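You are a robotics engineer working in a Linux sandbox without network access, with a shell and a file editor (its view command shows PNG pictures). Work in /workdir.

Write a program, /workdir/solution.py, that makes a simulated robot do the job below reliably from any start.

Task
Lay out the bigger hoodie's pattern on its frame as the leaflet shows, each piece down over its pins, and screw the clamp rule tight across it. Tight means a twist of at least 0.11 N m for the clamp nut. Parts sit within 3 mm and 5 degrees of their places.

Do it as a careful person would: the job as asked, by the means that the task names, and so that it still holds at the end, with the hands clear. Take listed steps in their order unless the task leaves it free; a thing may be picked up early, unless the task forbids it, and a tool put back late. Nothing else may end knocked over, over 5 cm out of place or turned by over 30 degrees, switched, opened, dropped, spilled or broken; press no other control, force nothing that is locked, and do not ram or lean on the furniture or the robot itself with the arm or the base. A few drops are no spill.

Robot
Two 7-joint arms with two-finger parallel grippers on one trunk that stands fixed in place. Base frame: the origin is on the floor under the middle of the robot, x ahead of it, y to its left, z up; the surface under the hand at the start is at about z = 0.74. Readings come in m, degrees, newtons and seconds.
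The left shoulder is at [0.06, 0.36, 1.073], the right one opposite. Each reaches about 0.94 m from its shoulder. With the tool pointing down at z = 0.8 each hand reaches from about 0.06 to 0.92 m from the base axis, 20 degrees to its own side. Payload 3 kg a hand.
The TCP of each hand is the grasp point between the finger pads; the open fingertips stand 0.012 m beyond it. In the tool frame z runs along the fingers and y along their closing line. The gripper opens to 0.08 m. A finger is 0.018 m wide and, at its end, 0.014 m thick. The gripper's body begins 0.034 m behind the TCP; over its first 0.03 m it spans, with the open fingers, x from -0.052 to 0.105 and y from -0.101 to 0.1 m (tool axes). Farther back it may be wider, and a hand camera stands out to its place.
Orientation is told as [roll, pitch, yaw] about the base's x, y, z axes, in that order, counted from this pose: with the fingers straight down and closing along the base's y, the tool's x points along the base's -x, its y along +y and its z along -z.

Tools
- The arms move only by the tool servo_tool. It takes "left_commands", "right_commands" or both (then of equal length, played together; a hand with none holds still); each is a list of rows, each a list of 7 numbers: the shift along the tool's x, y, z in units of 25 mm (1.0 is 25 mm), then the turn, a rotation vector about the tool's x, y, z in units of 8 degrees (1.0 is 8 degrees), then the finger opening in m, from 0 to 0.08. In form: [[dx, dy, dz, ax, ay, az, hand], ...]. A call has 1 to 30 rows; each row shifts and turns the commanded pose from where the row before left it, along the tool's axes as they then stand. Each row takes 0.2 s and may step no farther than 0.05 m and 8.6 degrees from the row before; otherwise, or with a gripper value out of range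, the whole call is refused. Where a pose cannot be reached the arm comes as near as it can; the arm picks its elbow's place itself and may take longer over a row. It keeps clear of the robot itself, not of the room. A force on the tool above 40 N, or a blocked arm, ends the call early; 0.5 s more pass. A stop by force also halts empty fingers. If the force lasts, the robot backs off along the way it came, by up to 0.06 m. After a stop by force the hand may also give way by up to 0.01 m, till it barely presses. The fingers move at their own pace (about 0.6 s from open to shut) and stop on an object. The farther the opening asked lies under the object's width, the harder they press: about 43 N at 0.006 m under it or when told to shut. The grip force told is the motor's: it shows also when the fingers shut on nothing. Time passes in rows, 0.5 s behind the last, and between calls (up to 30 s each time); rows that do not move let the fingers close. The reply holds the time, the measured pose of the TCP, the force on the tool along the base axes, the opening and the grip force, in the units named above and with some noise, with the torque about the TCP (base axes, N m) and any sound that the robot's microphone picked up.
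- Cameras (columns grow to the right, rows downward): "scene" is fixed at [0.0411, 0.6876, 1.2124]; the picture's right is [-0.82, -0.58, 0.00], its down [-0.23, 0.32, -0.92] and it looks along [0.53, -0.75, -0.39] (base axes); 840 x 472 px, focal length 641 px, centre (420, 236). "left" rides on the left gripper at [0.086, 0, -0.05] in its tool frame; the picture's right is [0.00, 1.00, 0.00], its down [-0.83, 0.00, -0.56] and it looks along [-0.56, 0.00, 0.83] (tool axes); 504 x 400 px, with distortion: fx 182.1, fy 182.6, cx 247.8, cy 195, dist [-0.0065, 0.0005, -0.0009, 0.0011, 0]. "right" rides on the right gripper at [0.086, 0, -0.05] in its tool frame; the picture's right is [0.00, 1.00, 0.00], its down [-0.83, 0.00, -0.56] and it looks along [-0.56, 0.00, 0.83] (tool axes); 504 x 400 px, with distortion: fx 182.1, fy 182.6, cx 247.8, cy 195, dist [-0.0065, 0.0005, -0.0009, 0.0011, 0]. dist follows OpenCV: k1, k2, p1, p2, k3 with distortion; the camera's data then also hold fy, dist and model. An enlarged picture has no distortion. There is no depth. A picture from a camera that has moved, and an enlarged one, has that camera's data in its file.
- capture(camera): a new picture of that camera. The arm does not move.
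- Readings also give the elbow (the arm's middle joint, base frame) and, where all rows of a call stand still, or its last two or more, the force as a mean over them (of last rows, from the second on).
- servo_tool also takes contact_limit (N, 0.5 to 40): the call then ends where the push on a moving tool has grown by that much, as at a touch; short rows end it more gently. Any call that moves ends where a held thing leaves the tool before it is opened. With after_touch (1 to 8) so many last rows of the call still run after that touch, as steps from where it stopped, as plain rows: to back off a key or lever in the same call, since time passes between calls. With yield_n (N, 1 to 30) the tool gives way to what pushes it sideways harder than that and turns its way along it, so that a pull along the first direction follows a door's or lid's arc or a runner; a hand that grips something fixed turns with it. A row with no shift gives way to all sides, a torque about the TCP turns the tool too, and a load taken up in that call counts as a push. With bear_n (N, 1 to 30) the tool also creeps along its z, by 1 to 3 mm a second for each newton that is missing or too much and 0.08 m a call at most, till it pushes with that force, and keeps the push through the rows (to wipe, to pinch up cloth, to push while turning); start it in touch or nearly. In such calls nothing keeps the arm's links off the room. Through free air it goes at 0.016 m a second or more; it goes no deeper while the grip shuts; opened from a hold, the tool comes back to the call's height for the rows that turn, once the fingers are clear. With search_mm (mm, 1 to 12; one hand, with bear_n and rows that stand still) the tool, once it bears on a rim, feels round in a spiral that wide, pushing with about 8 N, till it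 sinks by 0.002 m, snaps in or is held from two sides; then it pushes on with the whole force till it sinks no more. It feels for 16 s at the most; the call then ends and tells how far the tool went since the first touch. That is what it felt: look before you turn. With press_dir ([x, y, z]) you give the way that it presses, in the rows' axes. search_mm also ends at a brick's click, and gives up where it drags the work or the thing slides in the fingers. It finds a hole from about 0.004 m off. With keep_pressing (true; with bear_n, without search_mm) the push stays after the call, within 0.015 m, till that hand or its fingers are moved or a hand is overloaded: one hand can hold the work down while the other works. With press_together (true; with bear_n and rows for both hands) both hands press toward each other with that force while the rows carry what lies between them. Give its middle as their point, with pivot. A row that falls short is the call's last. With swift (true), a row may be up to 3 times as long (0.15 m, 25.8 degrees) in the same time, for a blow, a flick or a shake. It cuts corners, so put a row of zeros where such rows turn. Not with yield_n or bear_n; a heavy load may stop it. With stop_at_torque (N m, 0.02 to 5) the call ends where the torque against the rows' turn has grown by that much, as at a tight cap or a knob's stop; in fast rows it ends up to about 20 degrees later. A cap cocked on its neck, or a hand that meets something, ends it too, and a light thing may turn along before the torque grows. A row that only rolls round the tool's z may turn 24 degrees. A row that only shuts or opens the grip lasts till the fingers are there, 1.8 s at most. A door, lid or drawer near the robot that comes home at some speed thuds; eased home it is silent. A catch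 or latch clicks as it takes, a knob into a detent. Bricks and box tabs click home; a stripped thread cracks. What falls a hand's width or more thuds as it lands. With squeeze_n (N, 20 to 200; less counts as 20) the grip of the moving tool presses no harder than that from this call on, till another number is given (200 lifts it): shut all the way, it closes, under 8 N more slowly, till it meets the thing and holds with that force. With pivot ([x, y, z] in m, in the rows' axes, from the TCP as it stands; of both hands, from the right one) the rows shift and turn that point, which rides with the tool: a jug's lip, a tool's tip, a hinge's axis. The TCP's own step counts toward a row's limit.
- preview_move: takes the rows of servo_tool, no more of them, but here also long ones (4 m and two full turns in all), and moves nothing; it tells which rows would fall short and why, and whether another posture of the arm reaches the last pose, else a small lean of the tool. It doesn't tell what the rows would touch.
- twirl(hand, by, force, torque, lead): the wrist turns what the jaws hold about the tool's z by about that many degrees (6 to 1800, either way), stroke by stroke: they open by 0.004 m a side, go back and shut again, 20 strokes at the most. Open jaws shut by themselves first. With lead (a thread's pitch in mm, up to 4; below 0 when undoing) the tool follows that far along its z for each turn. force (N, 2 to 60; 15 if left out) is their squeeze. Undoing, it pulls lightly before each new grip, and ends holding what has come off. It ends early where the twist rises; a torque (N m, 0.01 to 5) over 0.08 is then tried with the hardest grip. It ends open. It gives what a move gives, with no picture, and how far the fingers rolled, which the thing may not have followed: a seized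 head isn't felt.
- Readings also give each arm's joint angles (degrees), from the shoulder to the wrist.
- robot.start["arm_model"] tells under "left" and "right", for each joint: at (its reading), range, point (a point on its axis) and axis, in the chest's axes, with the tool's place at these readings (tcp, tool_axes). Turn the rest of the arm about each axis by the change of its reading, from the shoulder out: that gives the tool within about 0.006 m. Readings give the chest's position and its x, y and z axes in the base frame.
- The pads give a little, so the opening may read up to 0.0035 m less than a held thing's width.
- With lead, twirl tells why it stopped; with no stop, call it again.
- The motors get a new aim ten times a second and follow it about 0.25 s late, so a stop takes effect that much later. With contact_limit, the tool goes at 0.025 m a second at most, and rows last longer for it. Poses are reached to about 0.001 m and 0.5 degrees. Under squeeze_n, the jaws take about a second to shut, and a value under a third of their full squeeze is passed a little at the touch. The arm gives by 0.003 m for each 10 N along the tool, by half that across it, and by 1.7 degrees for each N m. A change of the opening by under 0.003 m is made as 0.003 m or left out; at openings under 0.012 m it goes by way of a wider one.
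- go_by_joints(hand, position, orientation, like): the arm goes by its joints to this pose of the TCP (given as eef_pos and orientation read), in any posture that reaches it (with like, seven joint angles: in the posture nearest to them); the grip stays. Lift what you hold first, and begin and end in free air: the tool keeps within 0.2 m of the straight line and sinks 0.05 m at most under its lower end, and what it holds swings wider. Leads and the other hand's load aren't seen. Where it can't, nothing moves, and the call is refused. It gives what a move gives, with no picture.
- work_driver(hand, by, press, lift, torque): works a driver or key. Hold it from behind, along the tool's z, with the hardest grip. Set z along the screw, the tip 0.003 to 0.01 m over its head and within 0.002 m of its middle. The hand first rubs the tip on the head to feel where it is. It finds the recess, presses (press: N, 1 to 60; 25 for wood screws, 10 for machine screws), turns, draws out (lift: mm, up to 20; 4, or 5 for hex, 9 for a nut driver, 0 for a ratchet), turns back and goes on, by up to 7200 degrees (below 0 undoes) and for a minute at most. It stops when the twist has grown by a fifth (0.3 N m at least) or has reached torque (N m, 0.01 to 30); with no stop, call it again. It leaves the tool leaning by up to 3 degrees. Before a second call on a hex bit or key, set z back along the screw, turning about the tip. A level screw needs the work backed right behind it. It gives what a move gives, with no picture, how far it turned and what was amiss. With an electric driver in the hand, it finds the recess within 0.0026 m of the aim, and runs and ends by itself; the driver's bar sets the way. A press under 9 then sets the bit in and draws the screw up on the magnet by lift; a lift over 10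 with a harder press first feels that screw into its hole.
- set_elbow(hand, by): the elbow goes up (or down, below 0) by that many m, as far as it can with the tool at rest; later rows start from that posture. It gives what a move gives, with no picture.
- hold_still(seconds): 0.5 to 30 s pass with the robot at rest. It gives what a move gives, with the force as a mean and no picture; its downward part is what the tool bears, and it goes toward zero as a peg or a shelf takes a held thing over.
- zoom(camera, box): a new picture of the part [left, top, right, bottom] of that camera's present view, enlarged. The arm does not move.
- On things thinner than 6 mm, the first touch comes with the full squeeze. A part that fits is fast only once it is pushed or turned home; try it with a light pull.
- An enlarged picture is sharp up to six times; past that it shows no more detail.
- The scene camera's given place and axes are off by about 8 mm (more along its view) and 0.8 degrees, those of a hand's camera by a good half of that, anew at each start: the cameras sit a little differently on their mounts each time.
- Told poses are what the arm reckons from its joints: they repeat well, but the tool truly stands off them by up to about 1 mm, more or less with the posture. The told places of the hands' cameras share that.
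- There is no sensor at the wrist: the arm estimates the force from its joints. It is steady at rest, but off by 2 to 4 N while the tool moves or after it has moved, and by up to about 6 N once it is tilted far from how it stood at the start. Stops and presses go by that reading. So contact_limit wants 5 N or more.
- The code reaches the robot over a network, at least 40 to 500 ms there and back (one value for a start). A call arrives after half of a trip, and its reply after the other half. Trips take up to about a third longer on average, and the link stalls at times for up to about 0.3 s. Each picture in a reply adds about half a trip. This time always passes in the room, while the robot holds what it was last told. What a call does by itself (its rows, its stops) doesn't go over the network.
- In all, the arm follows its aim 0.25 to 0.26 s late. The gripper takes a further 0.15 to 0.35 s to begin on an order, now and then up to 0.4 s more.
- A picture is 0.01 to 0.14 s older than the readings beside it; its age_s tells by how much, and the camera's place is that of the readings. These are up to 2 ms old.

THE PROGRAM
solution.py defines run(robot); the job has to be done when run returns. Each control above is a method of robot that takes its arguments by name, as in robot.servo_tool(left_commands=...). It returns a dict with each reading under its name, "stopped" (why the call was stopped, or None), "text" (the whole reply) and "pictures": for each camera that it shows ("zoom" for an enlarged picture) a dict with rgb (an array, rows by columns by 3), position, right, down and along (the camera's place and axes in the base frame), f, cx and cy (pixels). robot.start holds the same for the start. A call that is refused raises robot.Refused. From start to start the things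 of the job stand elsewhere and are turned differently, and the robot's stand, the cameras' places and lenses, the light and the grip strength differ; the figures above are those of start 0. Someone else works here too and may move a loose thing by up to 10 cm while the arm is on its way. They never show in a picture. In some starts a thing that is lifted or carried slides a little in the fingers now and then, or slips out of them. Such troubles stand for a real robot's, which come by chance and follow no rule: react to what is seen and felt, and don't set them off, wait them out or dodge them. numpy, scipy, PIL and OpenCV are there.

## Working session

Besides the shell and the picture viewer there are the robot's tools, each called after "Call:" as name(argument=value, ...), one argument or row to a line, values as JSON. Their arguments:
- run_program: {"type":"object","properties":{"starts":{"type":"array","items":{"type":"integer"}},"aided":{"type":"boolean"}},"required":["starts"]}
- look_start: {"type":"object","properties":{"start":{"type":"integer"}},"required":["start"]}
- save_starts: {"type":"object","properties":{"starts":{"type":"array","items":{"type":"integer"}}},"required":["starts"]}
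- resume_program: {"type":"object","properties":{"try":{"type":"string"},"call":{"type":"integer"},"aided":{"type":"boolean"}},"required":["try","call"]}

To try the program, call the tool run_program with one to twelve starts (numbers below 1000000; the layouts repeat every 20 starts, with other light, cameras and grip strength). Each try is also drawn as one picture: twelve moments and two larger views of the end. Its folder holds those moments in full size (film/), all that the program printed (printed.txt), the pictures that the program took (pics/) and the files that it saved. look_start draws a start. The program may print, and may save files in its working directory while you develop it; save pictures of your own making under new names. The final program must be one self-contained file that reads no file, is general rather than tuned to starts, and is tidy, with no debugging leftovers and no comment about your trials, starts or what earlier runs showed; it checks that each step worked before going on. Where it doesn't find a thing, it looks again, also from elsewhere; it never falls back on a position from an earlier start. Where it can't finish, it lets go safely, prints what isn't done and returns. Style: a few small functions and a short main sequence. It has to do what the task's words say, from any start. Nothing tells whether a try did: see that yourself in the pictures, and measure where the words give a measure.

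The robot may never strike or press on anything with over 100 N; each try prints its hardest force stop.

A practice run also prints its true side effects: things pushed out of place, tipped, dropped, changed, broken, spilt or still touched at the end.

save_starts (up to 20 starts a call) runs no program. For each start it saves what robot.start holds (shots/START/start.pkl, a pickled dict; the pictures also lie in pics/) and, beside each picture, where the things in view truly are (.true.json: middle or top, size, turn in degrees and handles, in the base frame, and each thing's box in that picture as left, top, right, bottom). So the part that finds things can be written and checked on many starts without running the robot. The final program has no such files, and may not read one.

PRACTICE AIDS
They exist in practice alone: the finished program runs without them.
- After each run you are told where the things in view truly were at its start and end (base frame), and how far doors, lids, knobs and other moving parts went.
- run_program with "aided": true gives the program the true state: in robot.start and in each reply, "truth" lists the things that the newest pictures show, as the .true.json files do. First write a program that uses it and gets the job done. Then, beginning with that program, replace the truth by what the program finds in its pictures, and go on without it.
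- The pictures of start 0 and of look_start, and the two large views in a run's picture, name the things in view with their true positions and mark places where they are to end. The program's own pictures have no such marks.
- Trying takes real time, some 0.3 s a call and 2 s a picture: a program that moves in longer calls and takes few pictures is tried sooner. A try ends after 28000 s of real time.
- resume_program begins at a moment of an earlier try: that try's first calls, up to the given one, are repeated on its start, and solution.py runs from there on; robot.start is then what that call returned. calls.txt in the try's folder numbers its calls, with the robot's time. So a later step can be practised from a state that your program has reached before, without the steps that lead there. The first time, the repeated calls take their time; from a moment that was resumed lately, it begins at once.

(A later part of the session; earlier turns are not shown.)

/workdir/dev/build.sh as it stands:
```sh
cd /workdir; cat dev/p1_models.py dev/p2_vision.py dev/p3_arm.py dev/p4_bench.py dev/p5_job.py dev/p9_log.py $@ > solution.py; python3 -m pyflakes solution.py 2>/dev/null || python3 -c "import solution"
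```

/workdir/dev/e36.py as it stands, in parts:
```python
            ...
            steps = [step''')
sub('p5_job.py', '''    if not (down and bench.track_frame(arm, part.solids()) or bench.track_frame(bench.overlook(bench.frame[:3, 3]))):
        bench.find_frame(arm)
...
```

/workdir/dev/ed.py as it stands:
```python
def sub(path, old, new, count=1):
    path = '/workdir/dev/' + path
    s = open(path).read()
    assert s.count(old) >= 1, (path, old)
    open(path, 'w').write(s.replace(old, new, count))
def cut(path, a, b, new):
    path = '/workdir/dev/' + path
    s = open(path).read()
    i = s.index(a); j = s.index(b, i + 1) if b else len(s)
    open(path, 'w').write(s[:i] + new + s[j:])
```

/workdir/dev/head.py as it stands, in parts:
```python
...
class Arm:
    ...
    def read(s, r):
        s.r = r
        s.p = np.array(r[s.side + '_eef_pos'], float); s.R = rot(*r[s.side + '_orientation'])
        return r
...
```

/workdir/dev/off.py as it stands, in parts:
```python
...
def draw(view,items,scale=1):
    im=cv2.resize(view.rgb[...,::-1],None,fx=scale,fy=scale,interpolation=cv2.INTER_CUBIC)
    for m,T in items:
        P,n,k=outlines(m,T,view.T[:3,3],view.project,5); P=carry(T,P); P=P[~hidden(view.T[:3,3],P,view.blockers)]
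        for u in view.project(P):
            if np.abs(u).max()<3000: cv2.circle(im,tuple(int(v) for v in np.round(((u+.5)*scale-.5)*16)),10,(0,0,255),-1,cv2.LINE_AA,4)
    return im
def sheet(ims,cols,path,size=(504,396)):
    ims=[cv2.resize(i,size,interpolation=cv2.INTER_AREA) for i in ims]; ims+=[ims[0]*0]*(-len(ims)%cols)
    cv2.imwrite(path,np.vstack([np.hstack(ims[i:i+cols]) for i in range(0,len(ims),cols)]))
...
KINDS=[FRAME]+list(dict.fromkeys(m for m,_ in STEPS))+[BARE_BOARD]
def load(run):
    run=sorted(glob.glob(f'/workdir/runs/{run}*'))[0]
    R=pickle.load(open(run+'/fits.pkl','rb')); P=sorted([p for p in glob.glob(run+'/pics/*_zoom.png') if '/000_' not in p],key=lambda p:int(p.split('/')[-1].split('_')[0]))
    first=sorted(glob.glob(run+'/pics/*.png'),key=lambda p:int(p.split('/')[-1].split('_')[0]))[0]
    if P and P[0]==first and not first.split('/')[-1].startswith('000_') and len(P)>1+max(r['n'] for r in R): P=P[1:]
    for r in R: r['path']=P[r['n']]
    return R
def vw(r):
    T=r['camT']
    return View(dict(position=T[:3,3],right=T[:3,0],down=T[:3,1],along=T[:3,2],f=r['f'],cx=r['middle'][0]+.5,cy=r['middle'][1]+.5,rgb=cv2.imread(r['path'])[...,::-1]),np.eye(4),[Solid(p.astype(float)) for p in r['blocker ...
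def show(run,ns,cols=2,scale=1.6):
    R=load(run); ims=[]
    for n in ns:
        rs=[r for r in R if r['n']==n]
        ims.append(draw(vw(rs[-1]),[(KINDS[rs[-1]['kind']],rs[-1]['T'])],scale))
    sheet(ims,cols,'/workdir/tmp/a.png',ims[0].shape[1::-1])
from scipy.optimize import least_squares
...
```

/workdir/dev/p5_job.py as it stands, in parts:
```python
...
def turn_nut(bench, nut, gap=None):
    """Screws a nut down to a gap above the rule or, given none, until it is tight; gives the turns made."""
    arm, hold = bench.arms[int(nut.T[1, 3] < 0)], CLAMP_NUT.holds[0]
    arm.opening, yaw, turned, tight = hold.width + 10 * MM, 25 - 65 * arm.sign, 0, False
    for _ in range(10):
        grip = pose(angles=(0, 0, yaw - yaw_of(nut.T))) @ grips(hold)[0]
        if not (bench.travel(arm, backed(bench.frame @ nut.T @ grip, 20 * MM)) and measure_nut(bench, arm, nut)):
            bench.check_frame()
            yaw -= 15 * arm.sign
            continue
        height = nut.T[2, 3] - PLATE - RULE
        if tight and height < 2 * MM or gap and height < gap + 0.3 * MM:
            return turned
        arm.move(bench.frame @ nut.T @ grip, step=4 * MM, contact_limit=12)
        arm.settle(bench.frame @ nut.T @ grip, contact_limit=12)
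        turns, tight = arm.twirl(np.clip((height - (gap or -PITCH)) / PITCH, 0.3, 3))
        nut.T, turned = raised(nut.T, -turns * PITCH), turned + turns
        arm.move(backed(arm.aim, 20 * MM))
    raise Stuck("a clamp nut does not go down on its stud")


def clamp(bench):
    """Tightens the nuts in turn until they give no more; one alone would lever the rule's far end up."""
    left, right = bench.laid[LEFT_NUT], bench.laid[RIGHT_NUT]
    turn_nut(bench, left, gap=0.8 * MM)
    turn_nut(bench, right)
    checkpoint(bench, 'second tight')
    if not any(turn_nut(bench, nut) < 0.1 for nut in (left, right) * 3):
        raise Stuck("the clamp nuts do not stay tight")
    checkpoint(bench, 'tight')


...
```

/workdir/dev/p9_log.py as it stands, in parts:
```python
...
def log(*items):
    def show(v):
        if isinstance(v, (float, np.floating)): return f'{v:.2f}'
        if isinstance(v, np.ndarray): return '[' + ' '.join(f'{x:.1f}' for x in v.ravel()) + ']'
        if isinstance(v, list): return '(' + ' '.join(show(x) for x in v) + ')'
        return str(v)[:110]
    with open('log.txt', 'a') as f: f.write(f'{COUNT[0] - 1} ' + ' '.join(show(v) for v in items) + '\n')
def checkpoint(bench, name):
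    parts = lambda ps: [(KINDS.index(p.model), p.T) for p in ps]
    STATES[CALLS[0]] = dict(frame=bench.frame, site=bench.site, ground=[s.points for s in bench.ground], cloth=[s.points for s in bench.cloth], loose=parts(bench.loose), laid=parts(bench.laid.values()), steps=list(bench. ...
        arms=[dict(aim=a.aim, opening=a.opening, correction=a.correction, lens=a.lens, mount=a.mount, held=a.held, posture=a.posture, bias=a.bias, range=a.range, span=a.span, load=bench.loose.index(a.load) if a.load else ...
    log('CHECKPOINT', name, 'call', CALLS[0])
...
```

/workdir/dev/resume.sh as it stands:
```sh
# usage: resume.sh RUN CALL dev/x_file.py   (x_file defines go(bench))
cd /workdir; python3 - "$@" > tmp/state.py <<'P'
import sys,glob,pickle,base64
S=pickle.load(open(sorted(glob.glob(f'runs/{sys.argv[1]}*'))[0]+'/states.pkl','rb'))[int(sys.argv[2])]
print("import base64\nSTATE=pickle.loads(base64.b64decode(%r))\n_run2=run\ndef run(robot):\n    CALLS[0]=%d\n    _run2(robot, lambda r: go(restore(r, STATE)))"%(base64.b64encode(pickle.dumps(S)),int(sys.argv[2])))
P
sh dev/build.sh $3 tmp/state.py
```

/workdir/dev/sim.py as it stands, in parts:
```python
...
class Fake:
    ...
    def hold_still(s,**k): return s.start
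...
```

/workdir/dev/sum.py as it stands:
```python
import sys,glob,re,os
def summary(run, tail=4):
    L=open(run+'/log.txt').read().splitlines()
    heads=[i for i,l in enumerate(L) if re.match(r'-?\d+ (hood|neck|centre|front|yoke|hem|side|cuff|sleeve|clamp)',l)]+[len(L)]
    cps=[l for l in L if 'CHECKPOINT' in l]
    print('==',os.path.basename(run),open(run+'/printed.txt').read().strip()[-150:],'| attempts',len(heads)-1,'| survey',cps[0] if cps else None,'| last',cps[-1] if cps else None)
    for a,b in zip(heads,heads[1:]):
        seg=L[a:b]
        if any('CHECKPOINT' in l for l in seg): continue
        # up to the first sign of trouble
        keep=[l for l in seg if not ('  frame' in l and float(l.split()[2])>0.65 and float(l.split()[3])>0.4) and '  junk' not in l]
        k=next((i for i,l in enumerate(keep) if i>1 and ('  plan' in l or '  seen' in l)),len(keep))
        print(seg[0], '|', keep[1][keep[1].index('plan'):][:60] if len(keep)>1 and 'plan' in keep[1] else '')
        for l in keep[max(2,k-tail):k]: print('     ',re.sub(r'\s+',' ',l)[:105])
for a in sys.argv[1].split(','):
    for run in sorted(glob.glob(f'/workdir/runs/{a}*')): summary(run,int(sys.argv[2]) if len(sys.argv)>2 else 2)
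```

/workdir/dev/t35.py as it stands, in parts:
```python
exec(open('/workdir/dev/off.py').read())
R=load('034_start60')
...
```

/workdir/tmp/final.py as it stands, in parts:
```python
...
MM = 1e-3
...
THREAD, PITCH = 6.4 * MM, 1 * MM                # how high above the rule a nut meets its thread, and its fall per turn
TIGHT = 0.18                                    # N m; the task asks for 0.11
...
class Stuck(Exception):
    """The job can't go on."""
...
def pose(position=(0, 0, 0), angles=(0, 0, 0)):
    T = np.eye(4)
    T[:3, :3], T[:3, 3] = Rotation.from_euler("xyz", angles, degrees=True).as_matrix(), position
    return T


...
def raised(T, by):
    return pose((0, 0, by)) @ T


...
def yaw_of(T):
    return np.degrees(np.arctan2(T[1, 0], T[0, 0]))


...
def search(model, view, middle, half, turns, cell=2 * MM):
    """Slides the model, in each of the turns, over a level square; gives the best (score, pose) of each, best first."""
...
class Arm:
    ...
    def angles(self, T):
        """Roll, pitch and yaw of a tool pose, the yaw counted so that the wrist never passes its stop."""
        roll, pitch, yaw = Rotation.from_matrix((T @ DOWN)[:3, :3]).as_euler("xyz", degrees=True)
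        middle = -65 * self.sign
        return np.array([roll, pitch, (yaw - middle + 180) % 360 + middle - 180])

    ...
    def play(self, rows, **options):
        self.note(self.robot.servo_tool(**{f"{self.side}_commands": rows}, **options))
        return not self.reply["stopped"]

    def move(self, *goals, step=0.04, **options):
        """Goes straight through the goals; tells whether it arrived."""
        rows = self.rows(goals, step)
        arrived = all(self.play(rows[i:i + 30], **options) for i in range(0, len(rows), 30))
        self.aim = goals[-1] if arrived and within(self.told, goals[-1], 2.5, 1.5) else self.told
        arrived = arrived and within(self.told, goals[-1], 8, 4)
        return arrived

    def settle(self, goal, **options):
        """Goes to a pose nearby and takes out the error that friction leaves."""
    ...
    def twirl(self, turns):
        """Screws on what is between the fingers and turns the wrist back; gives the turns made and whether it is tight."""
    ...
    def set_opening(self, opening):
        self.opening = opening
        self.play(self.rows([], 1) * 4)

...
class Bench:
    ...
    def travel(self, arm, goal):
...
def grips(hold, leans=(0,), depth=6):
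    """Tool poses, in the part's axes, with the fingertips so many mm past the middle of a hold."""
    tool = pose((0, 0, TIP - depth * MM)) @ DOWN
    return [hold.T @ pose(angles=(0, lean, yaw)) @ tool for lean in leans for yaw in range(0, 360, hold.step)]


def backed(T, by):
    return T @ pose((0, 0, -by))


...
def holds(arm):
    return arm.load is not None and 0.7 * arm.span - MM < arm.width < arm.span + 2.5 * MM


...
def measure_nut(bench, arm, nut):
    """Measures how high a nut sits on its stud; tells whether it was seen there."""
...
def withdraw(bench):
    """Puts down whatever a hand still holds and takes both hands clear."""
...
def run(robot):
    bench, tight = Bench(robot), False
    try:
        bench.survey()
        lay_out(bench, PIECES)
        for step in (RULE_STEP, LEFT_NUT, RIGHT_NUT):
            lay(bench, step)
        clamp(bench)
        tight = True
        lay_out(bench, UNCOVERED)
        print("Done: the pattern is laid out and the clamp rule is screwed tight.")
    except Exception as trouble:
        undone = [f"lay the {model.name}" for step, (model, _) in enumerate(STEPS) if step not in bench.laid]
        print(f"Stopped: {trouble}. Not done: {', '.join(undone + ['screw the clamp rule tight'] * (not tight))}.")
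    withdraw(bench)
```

```bash
cd /workdir; python3 dev/sum.py 037 | cut -c1-125 | sed 's/Done: the pattern is laid out and the clamp rule is screwed tight.//' ; python3 - <<'E'
import glob,re,numpy as np
for r in sorted(glob.glob('runs/037_*')):
    L=open(r+'/log.txt').read().splitlines()
    S=[l for l in L if ' seated ' in l]
    q=[float(re.search(r' (\d\.\d\d) \[',l).group(1)) for l in S]
    tw=[l.split() for l in L if ' twirl ' in l]
    nuts=[float(re.search(r'gap (\S+)',l).group(1)) for l in L if '  nut ' in l]
    print(r[-2:],len(S),min(q),sum('False' in l for l in S),'twirls',[t[3] for t in tw],'gaps',nuts[-3:])
E
```

```text
== 037_start61  | attempts 22 | survey 63 CHECKPOINT 0 call
167 cuff 695.50 | plan 0.83 left ([0.0 -0.2 -84.8] [0.0 -0.0 -80.1])
      169 move failed left True [188.4 185.1 -3.8 -0.1 -0.3 4.5] (-48.50 57.60 58.70 103.00 -59.10 56.50 -49.10
      170 track 0.16 [0.3 1.6 1.2 -3.7 2.5 3.7]
174 cuff 741.60 | plan 3.89 left ([-16.1 -19.3 -88.5])
      176 both 0.75 [-0.5 0.8 -0.0 0.1 -0.2 -1.0]
      176 width 5.60 32.20
181 cuff 798.20 | plan 2.06 left ([-0.4 -25.6 -73.8])
      183 both 0.89 [0.5 -0.1 0.4 -0.2 -0.8 0.2]
      183 width 35.20 32.00
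== 037_start65  | attempts 22 | survey 63 CHECKPOINT 0 call
87 front 282.60 | plan 0.38 right ([0.0 -0.1 37.2] [-0.0 -0.1 40.0])
      89 move failed right True [-0.0 0.1 0.2 -0.2 0.1 0.0] (-55.80 48.50 61.40 134.60 -70.80 44.30 22.10)
      90 track 0.31 [-3.0 -4.3 -1.3 -3.6 -0.7 -7.8]
197 sleeve 728.20 | plan 1.10 right ([0.1 -0.1 -17.1] [0.0 -0.1 -20.0])
      198 move failed right True [-0.3 0.7 -20.0 0.1 -0.0 0.0] (-66.50 5.30 77.20 170.40 -31.20 9.90 58.70)
      199 track 0.98 [-0.0 0.2 0.2 -0.1 -0.0 0.0]
235 clamp nut 815.10 | plan 2.71 left ([9.7 19.5 -19.9])
      237 both 0.96 [-0.1 0.3 0.3 1.3 0.6 0.0]
      237 width 22.20 33.80
== 037_start67  | attempts 19 | survey 63 CHECKPOINT 0 call
== 037_start69  | attempts 21 | survey 76 CHECKPOINT 0 call
94 centre strip 387.10 | plan 0.44 right ([-0.5 0.2 10.2] [-0.1 -0.0 10.1])
      96 move failed right True [91.3 -179.9 -3.7 -0.1 0.3 -0.0] (-24.30 19.00 36.10 142.20 -26.80 25.20 24.60)
      97 track 0.22 [-7.9 5.1 4.1 1.8 3.8 5.5]
186 cuff 872.00 | plan 2.52 left ([-0.5 36.4 78.0])
      188 both 0.87 [0.2 0.0 -0.1 -0.0 0.1 -0.0]
      188 width 35.30 28.70
== 037_start71  | attempts 22 | survey 63 CHECKPOINT 0 call
91 front 291.70 | plan 0.48 right ([0.4 0.3 36.9] [-0.0 0.0 39.9])
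      98 track 0.68 [-1.5 -1.6 2.3 -1.6 2.2 2.0]
      99 lies [-2.2 -1.7 2.8 -1.3 2.3 1.8]
99 front 318.60 | plan 0.50 left ([0.1 2.8 31.7] [-0.0 0.2 29.9])
      101 track 0.54 [-1.2 -0.3 -1.1 -0.2 -0.7 -0.0]
      102 track 0.72 [-0.8 -0.2 -0.0 -0.0 -0.2 0.1]
103 front 333.60 | plan 0.52 left ([-0.6 0.0 -99.6] [0.0 0.1 -99.6])
      105 width 11.90 33.30
      106 held 0.49 [0.1 1.4 -0.6 2.8 1.1 -1.2] [1.6 -0.3 23.0] -0.68
== 037_start72  | attempts 26 | survey 85 CHECKPOINT 0 call
111 front 411.30 | plan 0.72 right ([-0.2 -0.0 37.0] [0.0 -0.1 39.9])
      113 move failed right True [109.6 -195.2 -1.5 0.1 0.2 2.8] (-9.20 38.70 27.70 107.00 -26.50 41.00 -3.30)
      114 track 0.18 [13.4 -2.9 0.1 0.5 -0.3 3.3]
117 front 453.40 | plan 0.77 right ([9.3 11.0 28.8] [0.0 -0.0 39.8])
      119 move failed right True [25.7 -44.3 -5.1 -1.9 2.4 2.3] (1.30 47.80 35.60 94.20 -31.90 51.20 11.90)
      120 track 0.21 [-3.9 10.8 -0.4 -3.6 1.0 5.2]
139 hood half 554.40 | plan 1.31 right ([-0.3 -0.2 29.9] [-0.0 0.0 49.8])
      141 move failed right True [139.0 0.0 -1.6 0.0 0.0 8.2] (-2.60 44.90 32.10 98.30 -31.30 46.20 2.60)
      142 track 0.23 [-15.5 8.3 3.6 -2.2 -1.3 7.7]
148 hood half 591.70 | plan 3.52 left ([-4.0 -26.9 -87.5])
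      150 both 0.95 [-0.0 0.3 -0.1 -0.0 0.0 0.3]
      150 width 52.40 33.60
226 cuff 967.80 | plan 0.68 right ([-0.2 -0.1 65.9] [-0.0 0.1 79.8])
      228 move failed right True [-0.3 -0.7 0.9 -0.0 -0.1 0.2] (40.70 31.30 -14.20 116.20 13.20 34.10 -62.30)
      229 track 0.45 [-0.0 -9.7 5.7 0.8 0.5 -0.1]
232 cuff 1000.20 | plan 0.83 right ([0.5 0.1 76.4] [-0.1 -0.1 80.0])
      234 move failed right True [-0.2 0.8 -0.1 0.1 -0.1 -0.0] (39.30 31.00 -12.70 116.50 11.70 33.60 -61.30)
      235 track 0.47 [1.1 8.6 6.7 0.2 -0.2 -0.4]
287 clamp nut 1174.80 | plan 1.19 left ([-8.6 2.8 11.1])
      289 both 0.86 [-0.1 -0.2 -0.5 -1.1 1.5 0.3]
      289 width 22.40 33.00
== 037_start73  | attempts 19 | survey 94 CHECKPOINT 0 call
== 037_start74  | attempts 22 | survey 98 CHECKPOINT 0 call
188 side panel 616.20 | plan 1.28 left ([-0.1 -0.2 -12.6] [0.1 -0.2 -9.6])
      189 track 0.37 [6.5 -4.2 2.3 1.5 3.8 -0.1]
      190 track 0.23 [-5.0 5.5 -2.0 4.5 1.2 1.9]
276 clamp nut 858.40 | plan 5.04 left ([0.0 0.3 -77.0] [-0.1 -0.1 20.3])
      278 width 22.80 23.70
      278 move failed left False [82.3 286.4 21.9 -0.1 -0.1 97.0] (-81.30 -46.30 95.80 173.90 90.10 46.00 -149.
288 clamp nut 922.40 | plan 2.97 left ([-7.5 0.3 3.8])
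      290 both 0.94 [0.4 0.2 0.3 0.2 -0.0 2.7]
      290 width 22.80 23.10
== 037_start75  | attempts 19 | survey 63 CHECKPOINT 0 call
== 037_start76  | attempts 19 | survey 63 CHECKPOINT 0 call
== 037_start77  | attempts 22 | survey 63 CHECKPOINT 0 call
113 hood half 436.70 | plan 1.24 left ([-0.0 0.1 -35.1] [0.1 -0.0 -49.8])
      124 held 0.80 [-0.1 0.7 0.0 2.6 0.5 -0.1] [0.3 -0.8 22.6] -0.22
      125 miss [0.4 1.5 1.4]
159 side panel 647.20 | plan 0.66 left ([0.3 0.0 21.6] [0.0 0.1 -139.8])
      161 width 11.80 34.80
      162 held 0.39 [1.2 -1.0 2.3 -6.6 0.1 3.0] [1.8 -0.1 20.1] -2.62
164 side panel 690.80 | plan 0.61 left ([0.4 0.2 -40.4] [-0.0 0.1 -180.1])
      166 width 11.80 35.50
      167 held 0.48 [1.0 -0.0 0.6 -0.6 1.0 -0.2] [2.1 -0.7 21.6] -2.05
== 037_start78  | attempts 21 | survey 63 CHECKPOINT 0 call
175 cuff 655.80 | plan 0.82 left ([-11.2 10.7 43.5] [-0.1 0.1 -90.4])
      176 track 0.14 [8.2 9.1 -0.2 -0.6 2.3 6.2]
      177 track 0.16 [8.5 5.8 1.3 0.6 0.5 6.3]
231 clamp rule 814.20 | plan 0.85 left ([-0.1 -8.0 -0.0] [0.0 -0.3 -0.4])
      233 move failed left True [110.9 1.5 1.3 -0.4 -0.6 -0.5] (-94.00 -30.30 138.30 129.50 36.90 32.10 16.00)
      234 track 0.26 [-0.4 0.4 -0.3 -0.0 -5.1 0.0]
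61 25 0.64 0 twirls ['1080.00', '863.00', '1030.00', '1040.00', '169.00', '293.00', '81.00', '77.00', '1.00'] gaps [0.5, -0.04, -0.1]
65 25 0.74 0 twirls ['1080.00', '864.00', '1080.00', '1080.00', '64.00', '151.00', '17.00'] gaps [0.22, -0.03, 0.03]
67 25 0.66 0 twirls ['1060.00', '880.00', '1080.00', '1080.00', '64.00', '154.00', '17.00'] gaps [0.32, 0.23, 0.21]
69 25 0.69 0 twirls ['1080.00', '867.00', '1040.00', '1040.00', '144.00', '184.00', '165.00', '2.00'] gaps [0.1, 0.37, 0.26]
71 25 0.71 0 twirls ['1080.00', '701.00', '111.00', '1080.00', '1080.00', '32.00', '239.00', '18.00'] gaps [0.06, 0.17, -0.03]
72 25 0.71 0 twirls ['1080.00', '865.00', '1080.00', '1080.00', '64.00', '142.00', '2.00'] gaps [0.2, 0.08, 0.0]
73 25 0.65 0 twirls ['1080.00', '806.00', '1080.00', '1080.00', '32.00', '353.00', '61.00', '214.00', '212.00', '229.00', '2.00'] gaps [-0.02, 0.05, 0.09]
74 25 0.77 0 twirls ['1080.00', '788.00', '1080.00', '1080.00', '31.00', '290.00', '16.00'] gaps [0.79, -0.01, 0.44]
75 25 0.73 0 twirls ['1080.00', '792.00', '1080.00', '1080.00', '22.00', '280.00', '2.00'] gaps [0.13, -0.09, 0.15]
76 25 0.68 0 twirls ['1080.00', '801.00', '1080.00', '1080.00', '21.00', '259.00', '2.00'] gaps [0.16, 0.28, 0.18]
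77 25 0.73 0 twirls ['1080.00', '835.00', '1080.00', '1080.00', '86.00', '284.00', '1.00'] gaps [0.43, -0.11, -0.12]
78 25 0.73 0 twirls ['1080.00', '809.00', '1080.00', '1080.00', '32.00', '265.00', '16.00'] gaps [0.19, -0.05, -0.05]
```

```bash
cd /workdir && for s in 73 69 61; do echo == $s; sed -n '/second tight/,/CHECKPOINT tight/p' runs/037_start$s/log.txt | grep -v frame | sed 's/the twist at the wrist rose to the torque asked for/TQ/' | cut -c1-110; done; grep -h " width" runs/037_start73/log.txt | tail -1
```

```text
== 73
291 CHECKPOINT second tight call 825
293   nut 0.91 [-0.3 -0.4 0.1] gap 0.89 [-0.4 0.4 0.2 0.3 -0.3 -5.1]
293   twirl 1.89 353.00 6 TQ -73.80 [-0.0 -0.3 0.5 -0.6 0.1 11.9] 1409.30
295   nut 0.95 [-0.3 -0.3 0.1] gap 0.03 [-0.3 0.3 0.1 0.3 -0.3 -2.2]
297   nut 0.97 [-0.0 0.0 0.1] gap 0.10 [-0.2 -0.4 0.6 -0.6 0.3 -3.4]
297   twirl 1.10 61.00 4 TQ -55.40 [-0.4 -0.8 -1.5 0.1 -0.2 9.6] 1455.20
299   nut 0.97 [0.1 -0.0 0.1] gap -0.00 [-0.2 -0.4 0.5 -0.6 0.2 -3.7]
301   nut 0.94 [-0.3 -0.3 -0.0] gap -0.01 [-0.2 0.4 0.1 0.3 -0.3 -1.9]
301   twirl 0.99 214.00 4 TQ -29.40 [-0.2 -0.9 -0.2 0.4 -0.2 4.5] 1500.30
303   nut 0.95 [-0.4 -0.5 0.5] gap -0.13 [-0.4 0.6 0.7 0.3 -0.3 -2.3]
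305   nut 0.98 [-0.1 0.0 0.0] gap 0.00 [-0.3 -0.3 0.4 -0.6 0.3 -2.2]
305   twirl 1.00 212.00 5 TQ -30.70 [0.4 1.0 0.7 0.2 0.2 4.4] 1553.80
307   nut 0.97 [0.0 -0.0 0.6] gap 0.03 [-0.2 -0.4 1.1 -0.6 0.2 -3.7]
309   nut 0.94 [-0.3 -0.4 -0.0] gap -0.15 [-0.3 0.5 0.1 0.3 -0.3 -2.2]
309   twirl 0.85 229.00 5 TQ -45.30 [0.2 -2.7 -2.2 -0.0 -0.2 7.6] 1606.90
311   nut 0.96 [-0.2 -0.3 0.8] gap -0.02 [-0.2 0.3 0.8 0.3 -0.3 -3.1]
313   nut 0.98 [0.0 -0.0 0.0] gap 0.05 [-0.3 -0.4 0.5 -0.6 0.3 -2.4]
313   twirl 1.05 2.00 2 TQ -5.00 [-0.9 1.8 0.6 -0.2 -0.2 0.6] 1638.10
315   nut 0.98 [0.1 -0.0 0.0] gap 0.09 [-0.2 -0.5 0.6 -0.6 0.2 -3.5]
315 CHECKPOINT tight call 901
== 69
285 CHECKPOINT second tight call 819
287   nut 0.95 [-0.2 -0.3 -0.0] gap 0.73 [-0.4 -0.1 -0.0 0.4 0.1 -4.2]
287   twirl 1.73 184.00 3 TQ -114.10 [-0.2 0.7 -0.7 0.2 0.1 16.6] 1717.00
289   nut 0.97 [-0.2 -0.3 0.1] gap 0.31 [-0.4 -0.1 0.2 0.4 0.1 -4.8]
291   nut 0.99 [-0.0 -0.0 -0.0] gap -0.06 [0.3 -0.5 0.5 -0.5 -0.4 -0.1]
291   twirl 0.94 165.00 4 TQ -1.30 [-0.4 0.6 0.1 -0.0 -0.1 -0.3] 1772.80
293   nut 0.98 [-0.1 -0.0 0.6] gap 0.10 [0.1 -0.4 1.0 -0.4 -0.5 -0.4]
295   nut 0.97 [-0.2 -0.2 0.1] gap 0.37 [-0.2 -0.1 0.1 0.5 0.2 -5.0]
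295   twirl 1.37 2.00 2 TQ -9.40 [-0.7 -0.7 -1.5 -0.1 -0.3 1.9] 1811.30
297   nut 0.95 [-0.3 -0.3 -0.1] gap 0.26 [-0.4 -0.0 0.0 0.4 0.2 1.8]
297 CHECKPOINT tight call 864
== 61
286 CHECKPOINT second tight call 840
288   nut 0.97 [-0.3 -0.3 0.1] gap 0.87 [-0.4 -0.1 0.1 0.5 0.1 -3.1]
288   twirl 1.87 293.00 4 TQ -48.20 [0.1 1.3 -0.8 0.0 -0.1 7.6] 1557.40
290   nut 0.97 [-0.1 -0.1 0.6] gap 0.68 [-0.1 -0.1 0.6 0.6 0.2 -1.1]
292   nut 0.99 [0.1 0.0 0.2] gap 0.00 [0.1 -0.4 0.6 -0.5 -0.0 4.6]
292   twirl 1.00 81.00 4 TQ -86.80 [1.7 0.9 0.2 -0.9 0.0 2.6] 1601.80
294   nut 0.98 [-0.1 -0.0 0.3] gap 0.05 [-0.1 -0.5 0.8 -0.6 -0.1 3.8]
296   nut 0.97 [-0.2 -0.3 -0.3] gap 0.41 [-0.3 -0.1 -0.3 0.5 0.0 -0.9]
296   twirl 1.41 77.00 4 TQ -75.60 [0.8 0.9 -0.2 0.0 -0.1 12.0] 1648.00
298   nut 0.98 [-0.3 -0.3 0.3] gap 0.50 [-0.4 -0.2 0.3 0.4 0.2 -3.9]
300   nut 0.98 [-0.0 -0.0 -0.1] gap -0.04 [-0.0 -0.5 0.4 -0.6 -0.1 3.7]
300   twirl 0.96 1.00 2 TQ 0.70 [-0.7 0.1 0.0 0.1 -0.1 0.3] 1679.30
302   nut 0.99 [-0.0 -0.0 -0.1] gap -0.10 [-0.0 -0.5 0.4 -0.6 -0.1 4.1]
302 CHECKPOINT tight call 889
271   width 22.70 28.20
```

```bash
cd /workdir && cat > dev/x_torque.py <<'E'


def go(bench):
    for nut in (bench.laid[LEFT_NUT], bench.laid[RIGHT_NUT]):
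        arm, hold = bench.arms[int(nut.T[1, 3] < 0)], CLAMP_NUT.holds[0]
        arm.opening, yaw = hold.width + 10 * MM, 25 - 65 * arm.sign
        grip = pose(angles=(0, 0, yaw - yaw_of(nut.T))) @ grips(hold)[0]
        bench.travel(arm, backed(bench.frame @ nut.T @ grip, 20 * MM)); measure_nut(bench, arm, nut)
        arm.move(bench.frame @ nut.T @ grip, step=4 * MM, contact_limit=12)
        arm.settle(bench.frame @ nut.T @ grip, contact_limit=12)
        t0 = bench.robot.hold_still(seconds=1)[arm.side + '_ft_torque'][2]
        arm.set_opening(0)
        y0 = arm.angles(arm.told)[2]; out = []
        for k in range(8):
            arm.play([[0, 0, 0, 0, 0, 0.5 / 8, 0]] + [[0] * 7] * 3)
            out.append((round(arm.angles(arm.told)[2] - y0, 1), round(arm.reply[arm.side + '_ft_torque'][2] - t0, 3)))
            if abs(out[-1][1]) > 0.17: break
        print(arm.side, arm.reply[arm.side + '_grip_force'], [(float(a), float(b)) for a, b in out])
        arm.aim = arm.told; arm.set_opening(hold.width + 10 * MM)
        for force in (15, 30, 15, 30):
            before = arm.reply[f"{arm.side}_joint angles"][6]
            r = bench.robot.twirl(hand=arm.side, by=360, torque=TIGHT, lead=1, force=force)
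            back = (r[f"{arm.side}_joint angles"][6] - before) * arm.sign
            arm.play([[0, 0, 0, 0, 0, back / 8 / 16, arm.opening]] * 16); arm.aim = arm.told
            print(force, r['fingers rolled'], r['strokes'], str(r['stopped'])[:30], {k: v for k, v in r.items() if 'sound' in k or 'twist' in k})
            arm.move(backed(arm.aim, 20 * MM)); measure_nut(bench, arm, nut)
            arm.move(bench.frame @ nut.T @ grip, step=4 * MM, contact_limit=12)
            arm.settle(bench.frame @ nut.T @ grip, contact_limit=12)
        arm.move(backed(arm.aim, 20 * MM))
    print([k for k in r if 'left' not in k and 'right' not in k])
    withdraw(bench)
E
sh dev/resume.sh 037_start73 901 dev/x_torque.py
```

```text
(no output)
```

Call:
resume_program(
  try="037_start73",
  call=901,
)

```text
start 73: the program ran to its end; ended at 1894 s after 95 calls; force stops 0; side effects: none; picture: runs/038_start73/film.png
truly, at the start (base frame, m): front piece middle [0.5, 0.315, 0.76], turned -86.0 degrees; front piece middle [0.68, -0.205, 0.76], turned -93.0 degrees; yoke piece middle [0.71, -0.29, 0.76], turned -78.0 degrees; yoke piece middle [0.62, 0.225, 0.76], turned -98.0 degrees; side panel middle [0.514, 0.451, 0.751], turned -8.0 degrees; side panel middle [0.505, -0.334, 0.76], turned -59.0 degrees; sleeve piece middle [0.51, -0.205, 0.76], turned -87.0 degrees; sleeve piece middle [0.63, 0.315, 0.76], turned -94.0 degrees; cuff piece middle [0.788, 0.319, 0.76], turned -82.0 degrees; cuff piece middle [0.585, -0.29, 0.76], turned -104.0 degrees; hood half middle [0.705, 0.235, 0.76], turned -75.0 degrees; hood half middle [0.595, -0.215, 0.76], turned -110.0 degrees; centre strip middle [0.5, -0.262, 0.76], turned -90.0 degrees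; neck insert middle [0.647, -0.29, 0.76], turned -65.0 degrees; hood gusset middle [0.51, 0.2, 0.76], turned -85.0 degrees; hem band middle [0.476, -0.052, 0.76], turned -90.0 degrees
truly, at the end (base frame, m): front piece middle [0.579, -0.024, 0.774], turned -90.0 degrees; front piece middle [0.579, 0.047, 0.774], turned -90.0 degrees; yoke piece middle [0.649, -0.024, 0.774], turned -90.0 degrees; yoke piece middle [0.649, 0.047, 0.774], turned -90.0 degrees; side panel middle [0.579, 0.083, 0.774], turned -90.0 degrees; side panel middle [0.579, -0.06, 0.774], turned -90.0 degrees; sleeve piece middle [0.604, -0.093, 0.774], turned -90.0 degrees; sleeve piece middle [0.603, 0.116, 0.774], turned -90.0 degrees; cuff piece middle [0.542, 0.117, 0.774], turned -90.0 degrees; cuff piece middle [0.543, -0.094, 0.774], turned -90.0 degrees; hood half middle [0.698, -0.02, 0.774], turned -90.0 degrees; hood half middle [0.698, 0.043, 0.774], turned -90.0 degrees; centre strip middle [0.579, 0.011, 0.774], turned -90.0 degrees; neck insert middle [0.649, 0.012, 0.774], turned -90.0 degrees; hood gusset middle [0.698, 0.011, 0.774], turned -90.0 degrees; hem band middle [0.522, 0.011, 0.774], turned -90.0 degrees
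left 27.5 [(-0.2, 0.02), (-1.2, 0.21)]
15 203.0 4 the twist at the wrist rose to {}
30 31.0 2 the twist at the wrist rose to {}
15 2.0 2 the twist at the wrist rose to {}
30 2.0 2 the twist at the wrist rose to {}
right 28.2 [(-0.4, 0.03), (-0.9, 0.06), (-1.4, 0.0), (-1.8, 0.05), (-2.1, 0.2)]
15 2.0 2 the twist at the wrist rose to {}
30 2.0 2 the twist at the wrist rose to {}
15 2.0 2 the twist at the wrist rose to {}
30 2.0 2 the twist at the wrist rose to {}
['stopped', 'text', 'time_s', 'chest position', 'chest axes', 'fingers rolled', 'strokes', 'pictures']
```

```bash
cd /workdir && cut -c1-110 runs/038_start73/log.txt | head -24; cat > dev/t36.py <<'E'
exec(open('/workdir/dev/off.py').read())
R=load('038_start73')
ims=[]
for n in [1,3,5,7]:
    r=[r for r in R if r['n']==n][-1]
    im=cv2.imread(r['path']); cv2.putText(im,str(n),(10,30),0,1,(0,0,255),2); ims.append(im)
R=load('037_start73')
for n in [295,301,303,311]:
    r=[r for r in R if r['n']==n][-1]
    im=cv2.imread(r['path']); cv2.putText(im,str(n),(10,30),0,1,(0,0,255),2); ims.append(im)
sheet(ims,4,'/workdir/tmp/a.png',(480,380))
E
python3 dev/t36.py
```

```text
0   frame 1.00 0.73 [-0.0 0.9 1.0 0.1 0.3 -0.3]
1   nut 0.95 [-0.3 -0.4 0.1] gap 0.09 [-0.4 0.4 0.1 0.3 -0.3 -2.8]
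2   frame 1.00 0.77 [-0.1 -0.2 0.1 0.0 -0.0 -0.0]
3   nut 0.95 [-0.3 -0.3 -0.1] gap -0.02 [-0.3 0.3 -0.1 0.3 -0.3 -3.5]
4   frame 1.00 0.75 [0.3 0.6 0.2 -0.0 -0.0 -0.0]
5   nut 0.95 [-0.3 -0.4 -0.1] gap -0.13 [-0.3 0.4 0.0 0.3 -0.3 0.3]
6   frame 1.00 0.79 [-0.2 -0.0 -0.4 -0.0 -0.0 -0.0]
7   nut 0.96 [-0.4 -0.4 0.1] gap -0.01 [-0.3 0.4 0.2 0.4 -0.3 -0.2]
8   frame 1.00 0.70 [0.1 -0.1 0.1 -0.0 -0.0 -0.0]
9   nut 0.96 [-0.3 -0.3 -0.1] gap -0.06 [-0.2 0.4 0.1 0.4 -0.3 -0.4]
10   frame 1.00 0.87 [0.3 -0.9 -1.2 -0.0 -0.3 0.3]
11   nut 0.97 [-0.0 0.0 0.1] gap 0.14 [-0.3 -0.4 0.6 -0.6 0.2 -3.4]
12   frame 1.00 0.87 [-0.0 0.1 0.2 0.0 -0.0 0.0]
13   nut 0.96 [-0.0 0.0 0.0] gap 0.17 [-0.3 -0.4 0.5 -0.5 0.4 -2.5]
14   frame 1.00 0.87 [0.1 -0.1 -0.1 0.0 -0.0 0.0]
15   nut 0.97 [0.2 -0.0 -0.2] gap -0.07 [-0.2 -0.6 0.3 -0.5 0.4 -2.1]
16   frame 1.00 0.89 [0.1 0.0 0.1 -0.0 0.1 -0.0]
17   nut 0.97 [-0.1 0.0 0.1] gap -0.01 [-0.4 -0.3 0.5 -0.5 0.2 -3.5]
18   frame 1.00 0.87 [-0.2 0.2 0.4 0.0 -0.0 -0.0]
19   nut 0.97 [0.1 -0.0 0.1] gap 0.08 [-0.1 -0.4 0.5 -0.6 0.3 -3.6]
```

View /workdir/tmp/a.png

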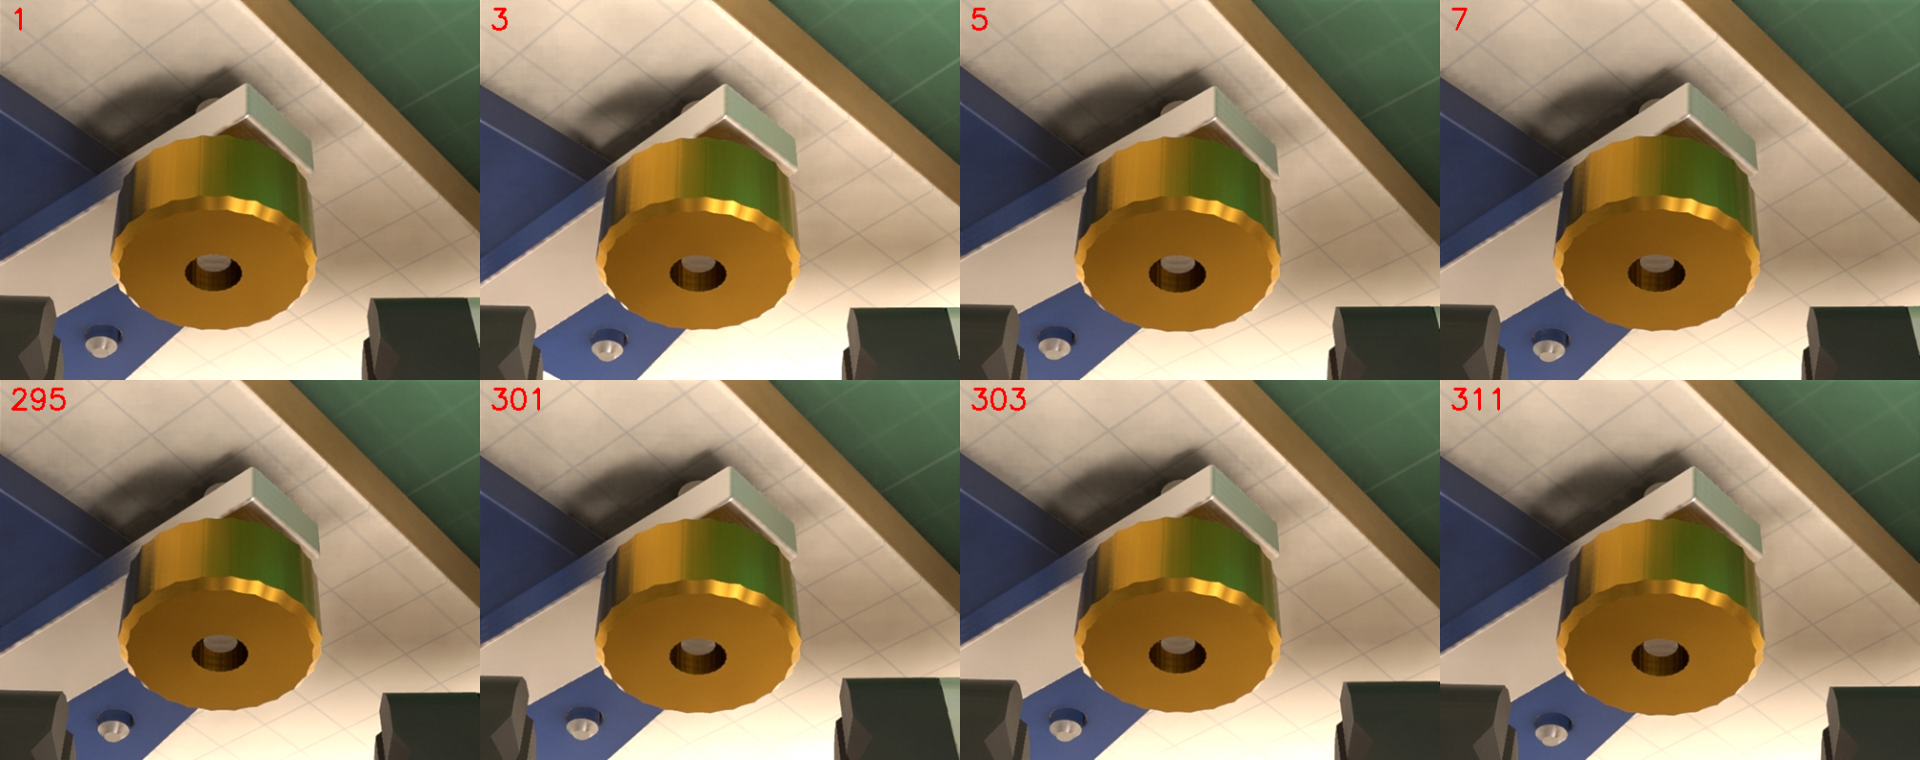

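```bash
cd /workdir/dev && cat > e37.py <<'E'
from ed import *
sub('p5_job.py', '''until it is tight; gives the turns made."""''', '''until it is tight."""''')
sub('p5_job.py', "arm.opening, yaw, turned, tight = hold.width + 10 * MM, 25 - 65 * arm.sign, 0, False", "arm.opening, yaw, tight = hold.width + 10 * MM, 25 - 65 * arm.sign, False")
sub('p5_job.py', "            return turned\n", "            return\n")
sub('p5_job.py', "nut.T, turned = raised(nut.T, -turns * PITCH), turned + turns", "nut.T = raised(nut.T, -turns * PITCH)")
sub('p5_job.py', '''    if not any(turn_nut(bench, nut) < 0.1 for nut in (left, right) * 3):
        raise Stuck("the clamp nuts do not stay tight")
    checkpoint(bench, 'tight')
''', '''    for nut in (left, right) * 3:
        before = nut.T[2, 3]
        turn_nut(bench, nut)
        if nut is right and before - nut.T[2, 3] < 0.4 * MM:
            return
    raise Stuck("the clamp nuts do not stay tight")
''')
E
python3 e37.py; cd ..
cat > dev/t36.py <<'E'
exec(open('/workdir/dev/off.py').read())
ims=[]
for run,ns in [('037_start71',[98,106]),('037_start77',[122,124,162,167])]:
  R=load(run)
  for n in ns:
    rs=[r for r in R if r['n']==n]; r=max(rs,key=lambda r:r['q'])
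    im=draw(vw(r),[(KINDS[r['kind']],r['T'])],1.3); cv2.putText(im,str(n),(10,30),0,1,(0,0,255),2); ims.append(im)
    print(n,[(round(x['q'],2),x['args']) for x in rs])
sheet(ims,3,'/workdir/tmp/a.png',(655,520))
E
python3 dev/t36.py; sed -n '/^113 hood/,/^127/p' runs/037_start77/log.txt | cut -c1-100
```

```text
98 [(0.68, ((4, 6),)), (0.68, ((4, 6),))]
106 [(0.49, ((2, 5), 2)), (0.48, ((2, 5), 4)), (0.44, ((2, 5), 7))]
122 [(0.79, ((2, 5), 2)), (0.79, ((2, 5), 4)), (0.79, ((2, 5), 7))]
124 [(0.8, ((2, 5), 2)), (0.8, ((2, 5), 4)), (0.8, ((2, 5), 7))]
162 [(0.35, ((2, 5), 2)), (0.39, ((2, 5), 4)), (0.37, ((2, 5), 7))]
167 [(0.47, ((2, 5), 2)), (0.48, ((2, 5), 4)), (0.44, ((2, 5), 7))]
113 hood half 436.70
113   plan 1.24 left ([-0.0 0.1 -35.1] [0.1 -0.0 -49.8])
114   track 0.97 [1.0 -0.1 1.9 -0.3 -0.1 -0.1]
115   track 0.91 [-0.4 -0.3 0.1 -0.5 0.0 -0.1]
115   both  0.80 [-0.1 -0.0 0.0 0.0 -0.2 0.1]
115   width 11.50 34.80
116   held 0.83 [-0.5 0.2 -0.2 1.9 0.2 -0.3] [0.5 -0.7 22.4] -0.53
117   frame 1.00 0.86 [-0.6 -0.2 0.3 -0.1 0.0 -0.3]
117   miss [0.1 0.6 1.7]
118   held 0.81 [0.0 -0.7 0.4 -2.3 -0.4 0.1] [-0.0 -0.9 22.6] 0.01
119   frame 1.00 0.83 [0.0 -0.3 0.5 0.1 0.1 0.0]
119   miss [0.1 0.7 1.0]
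120   held 0.78 [-0.3 0.6 -0.1 2.8 0.4 -0.0] [0.4 -0.8 22.6] -0.38
121   frame 1.00 0.85 [-0.1 -0.1 -0.3 -0.0 -0.0 0.0]
121   miss [0.2 0.8 1.0]
122   held 0.79 [0.2 -0.4 -0.1 -2.7 -0.5 -0.0] [-0.1 -0.9 22.7] 0.15
123   frame 1.00 0.84 [0.1 -0.1 0.2 -0.0 -0.0 0.0]
123   miss [0.4 0.8 1.7]
124   held 0.80 [-0.1 0.7 0.0 2.6 0.5 -0.1] [0.3 -0.8 22.6] -0.22
125   frame 1.00 0.84 [-0.0 0.4 0.0 0.0 0.0 -0.0]
125   miss [0.4 1.5 1.4]
125   plan 0.05 left ([-1.2 -1.8 0.0])
126   track 0.92 [-0.4 0.7 -0.7 -0.2 -0.2 -0.3]
127   frame 1.00 0.86 [-0.2 0.3 -0.1 -0.0 -0.1 0.3]
```

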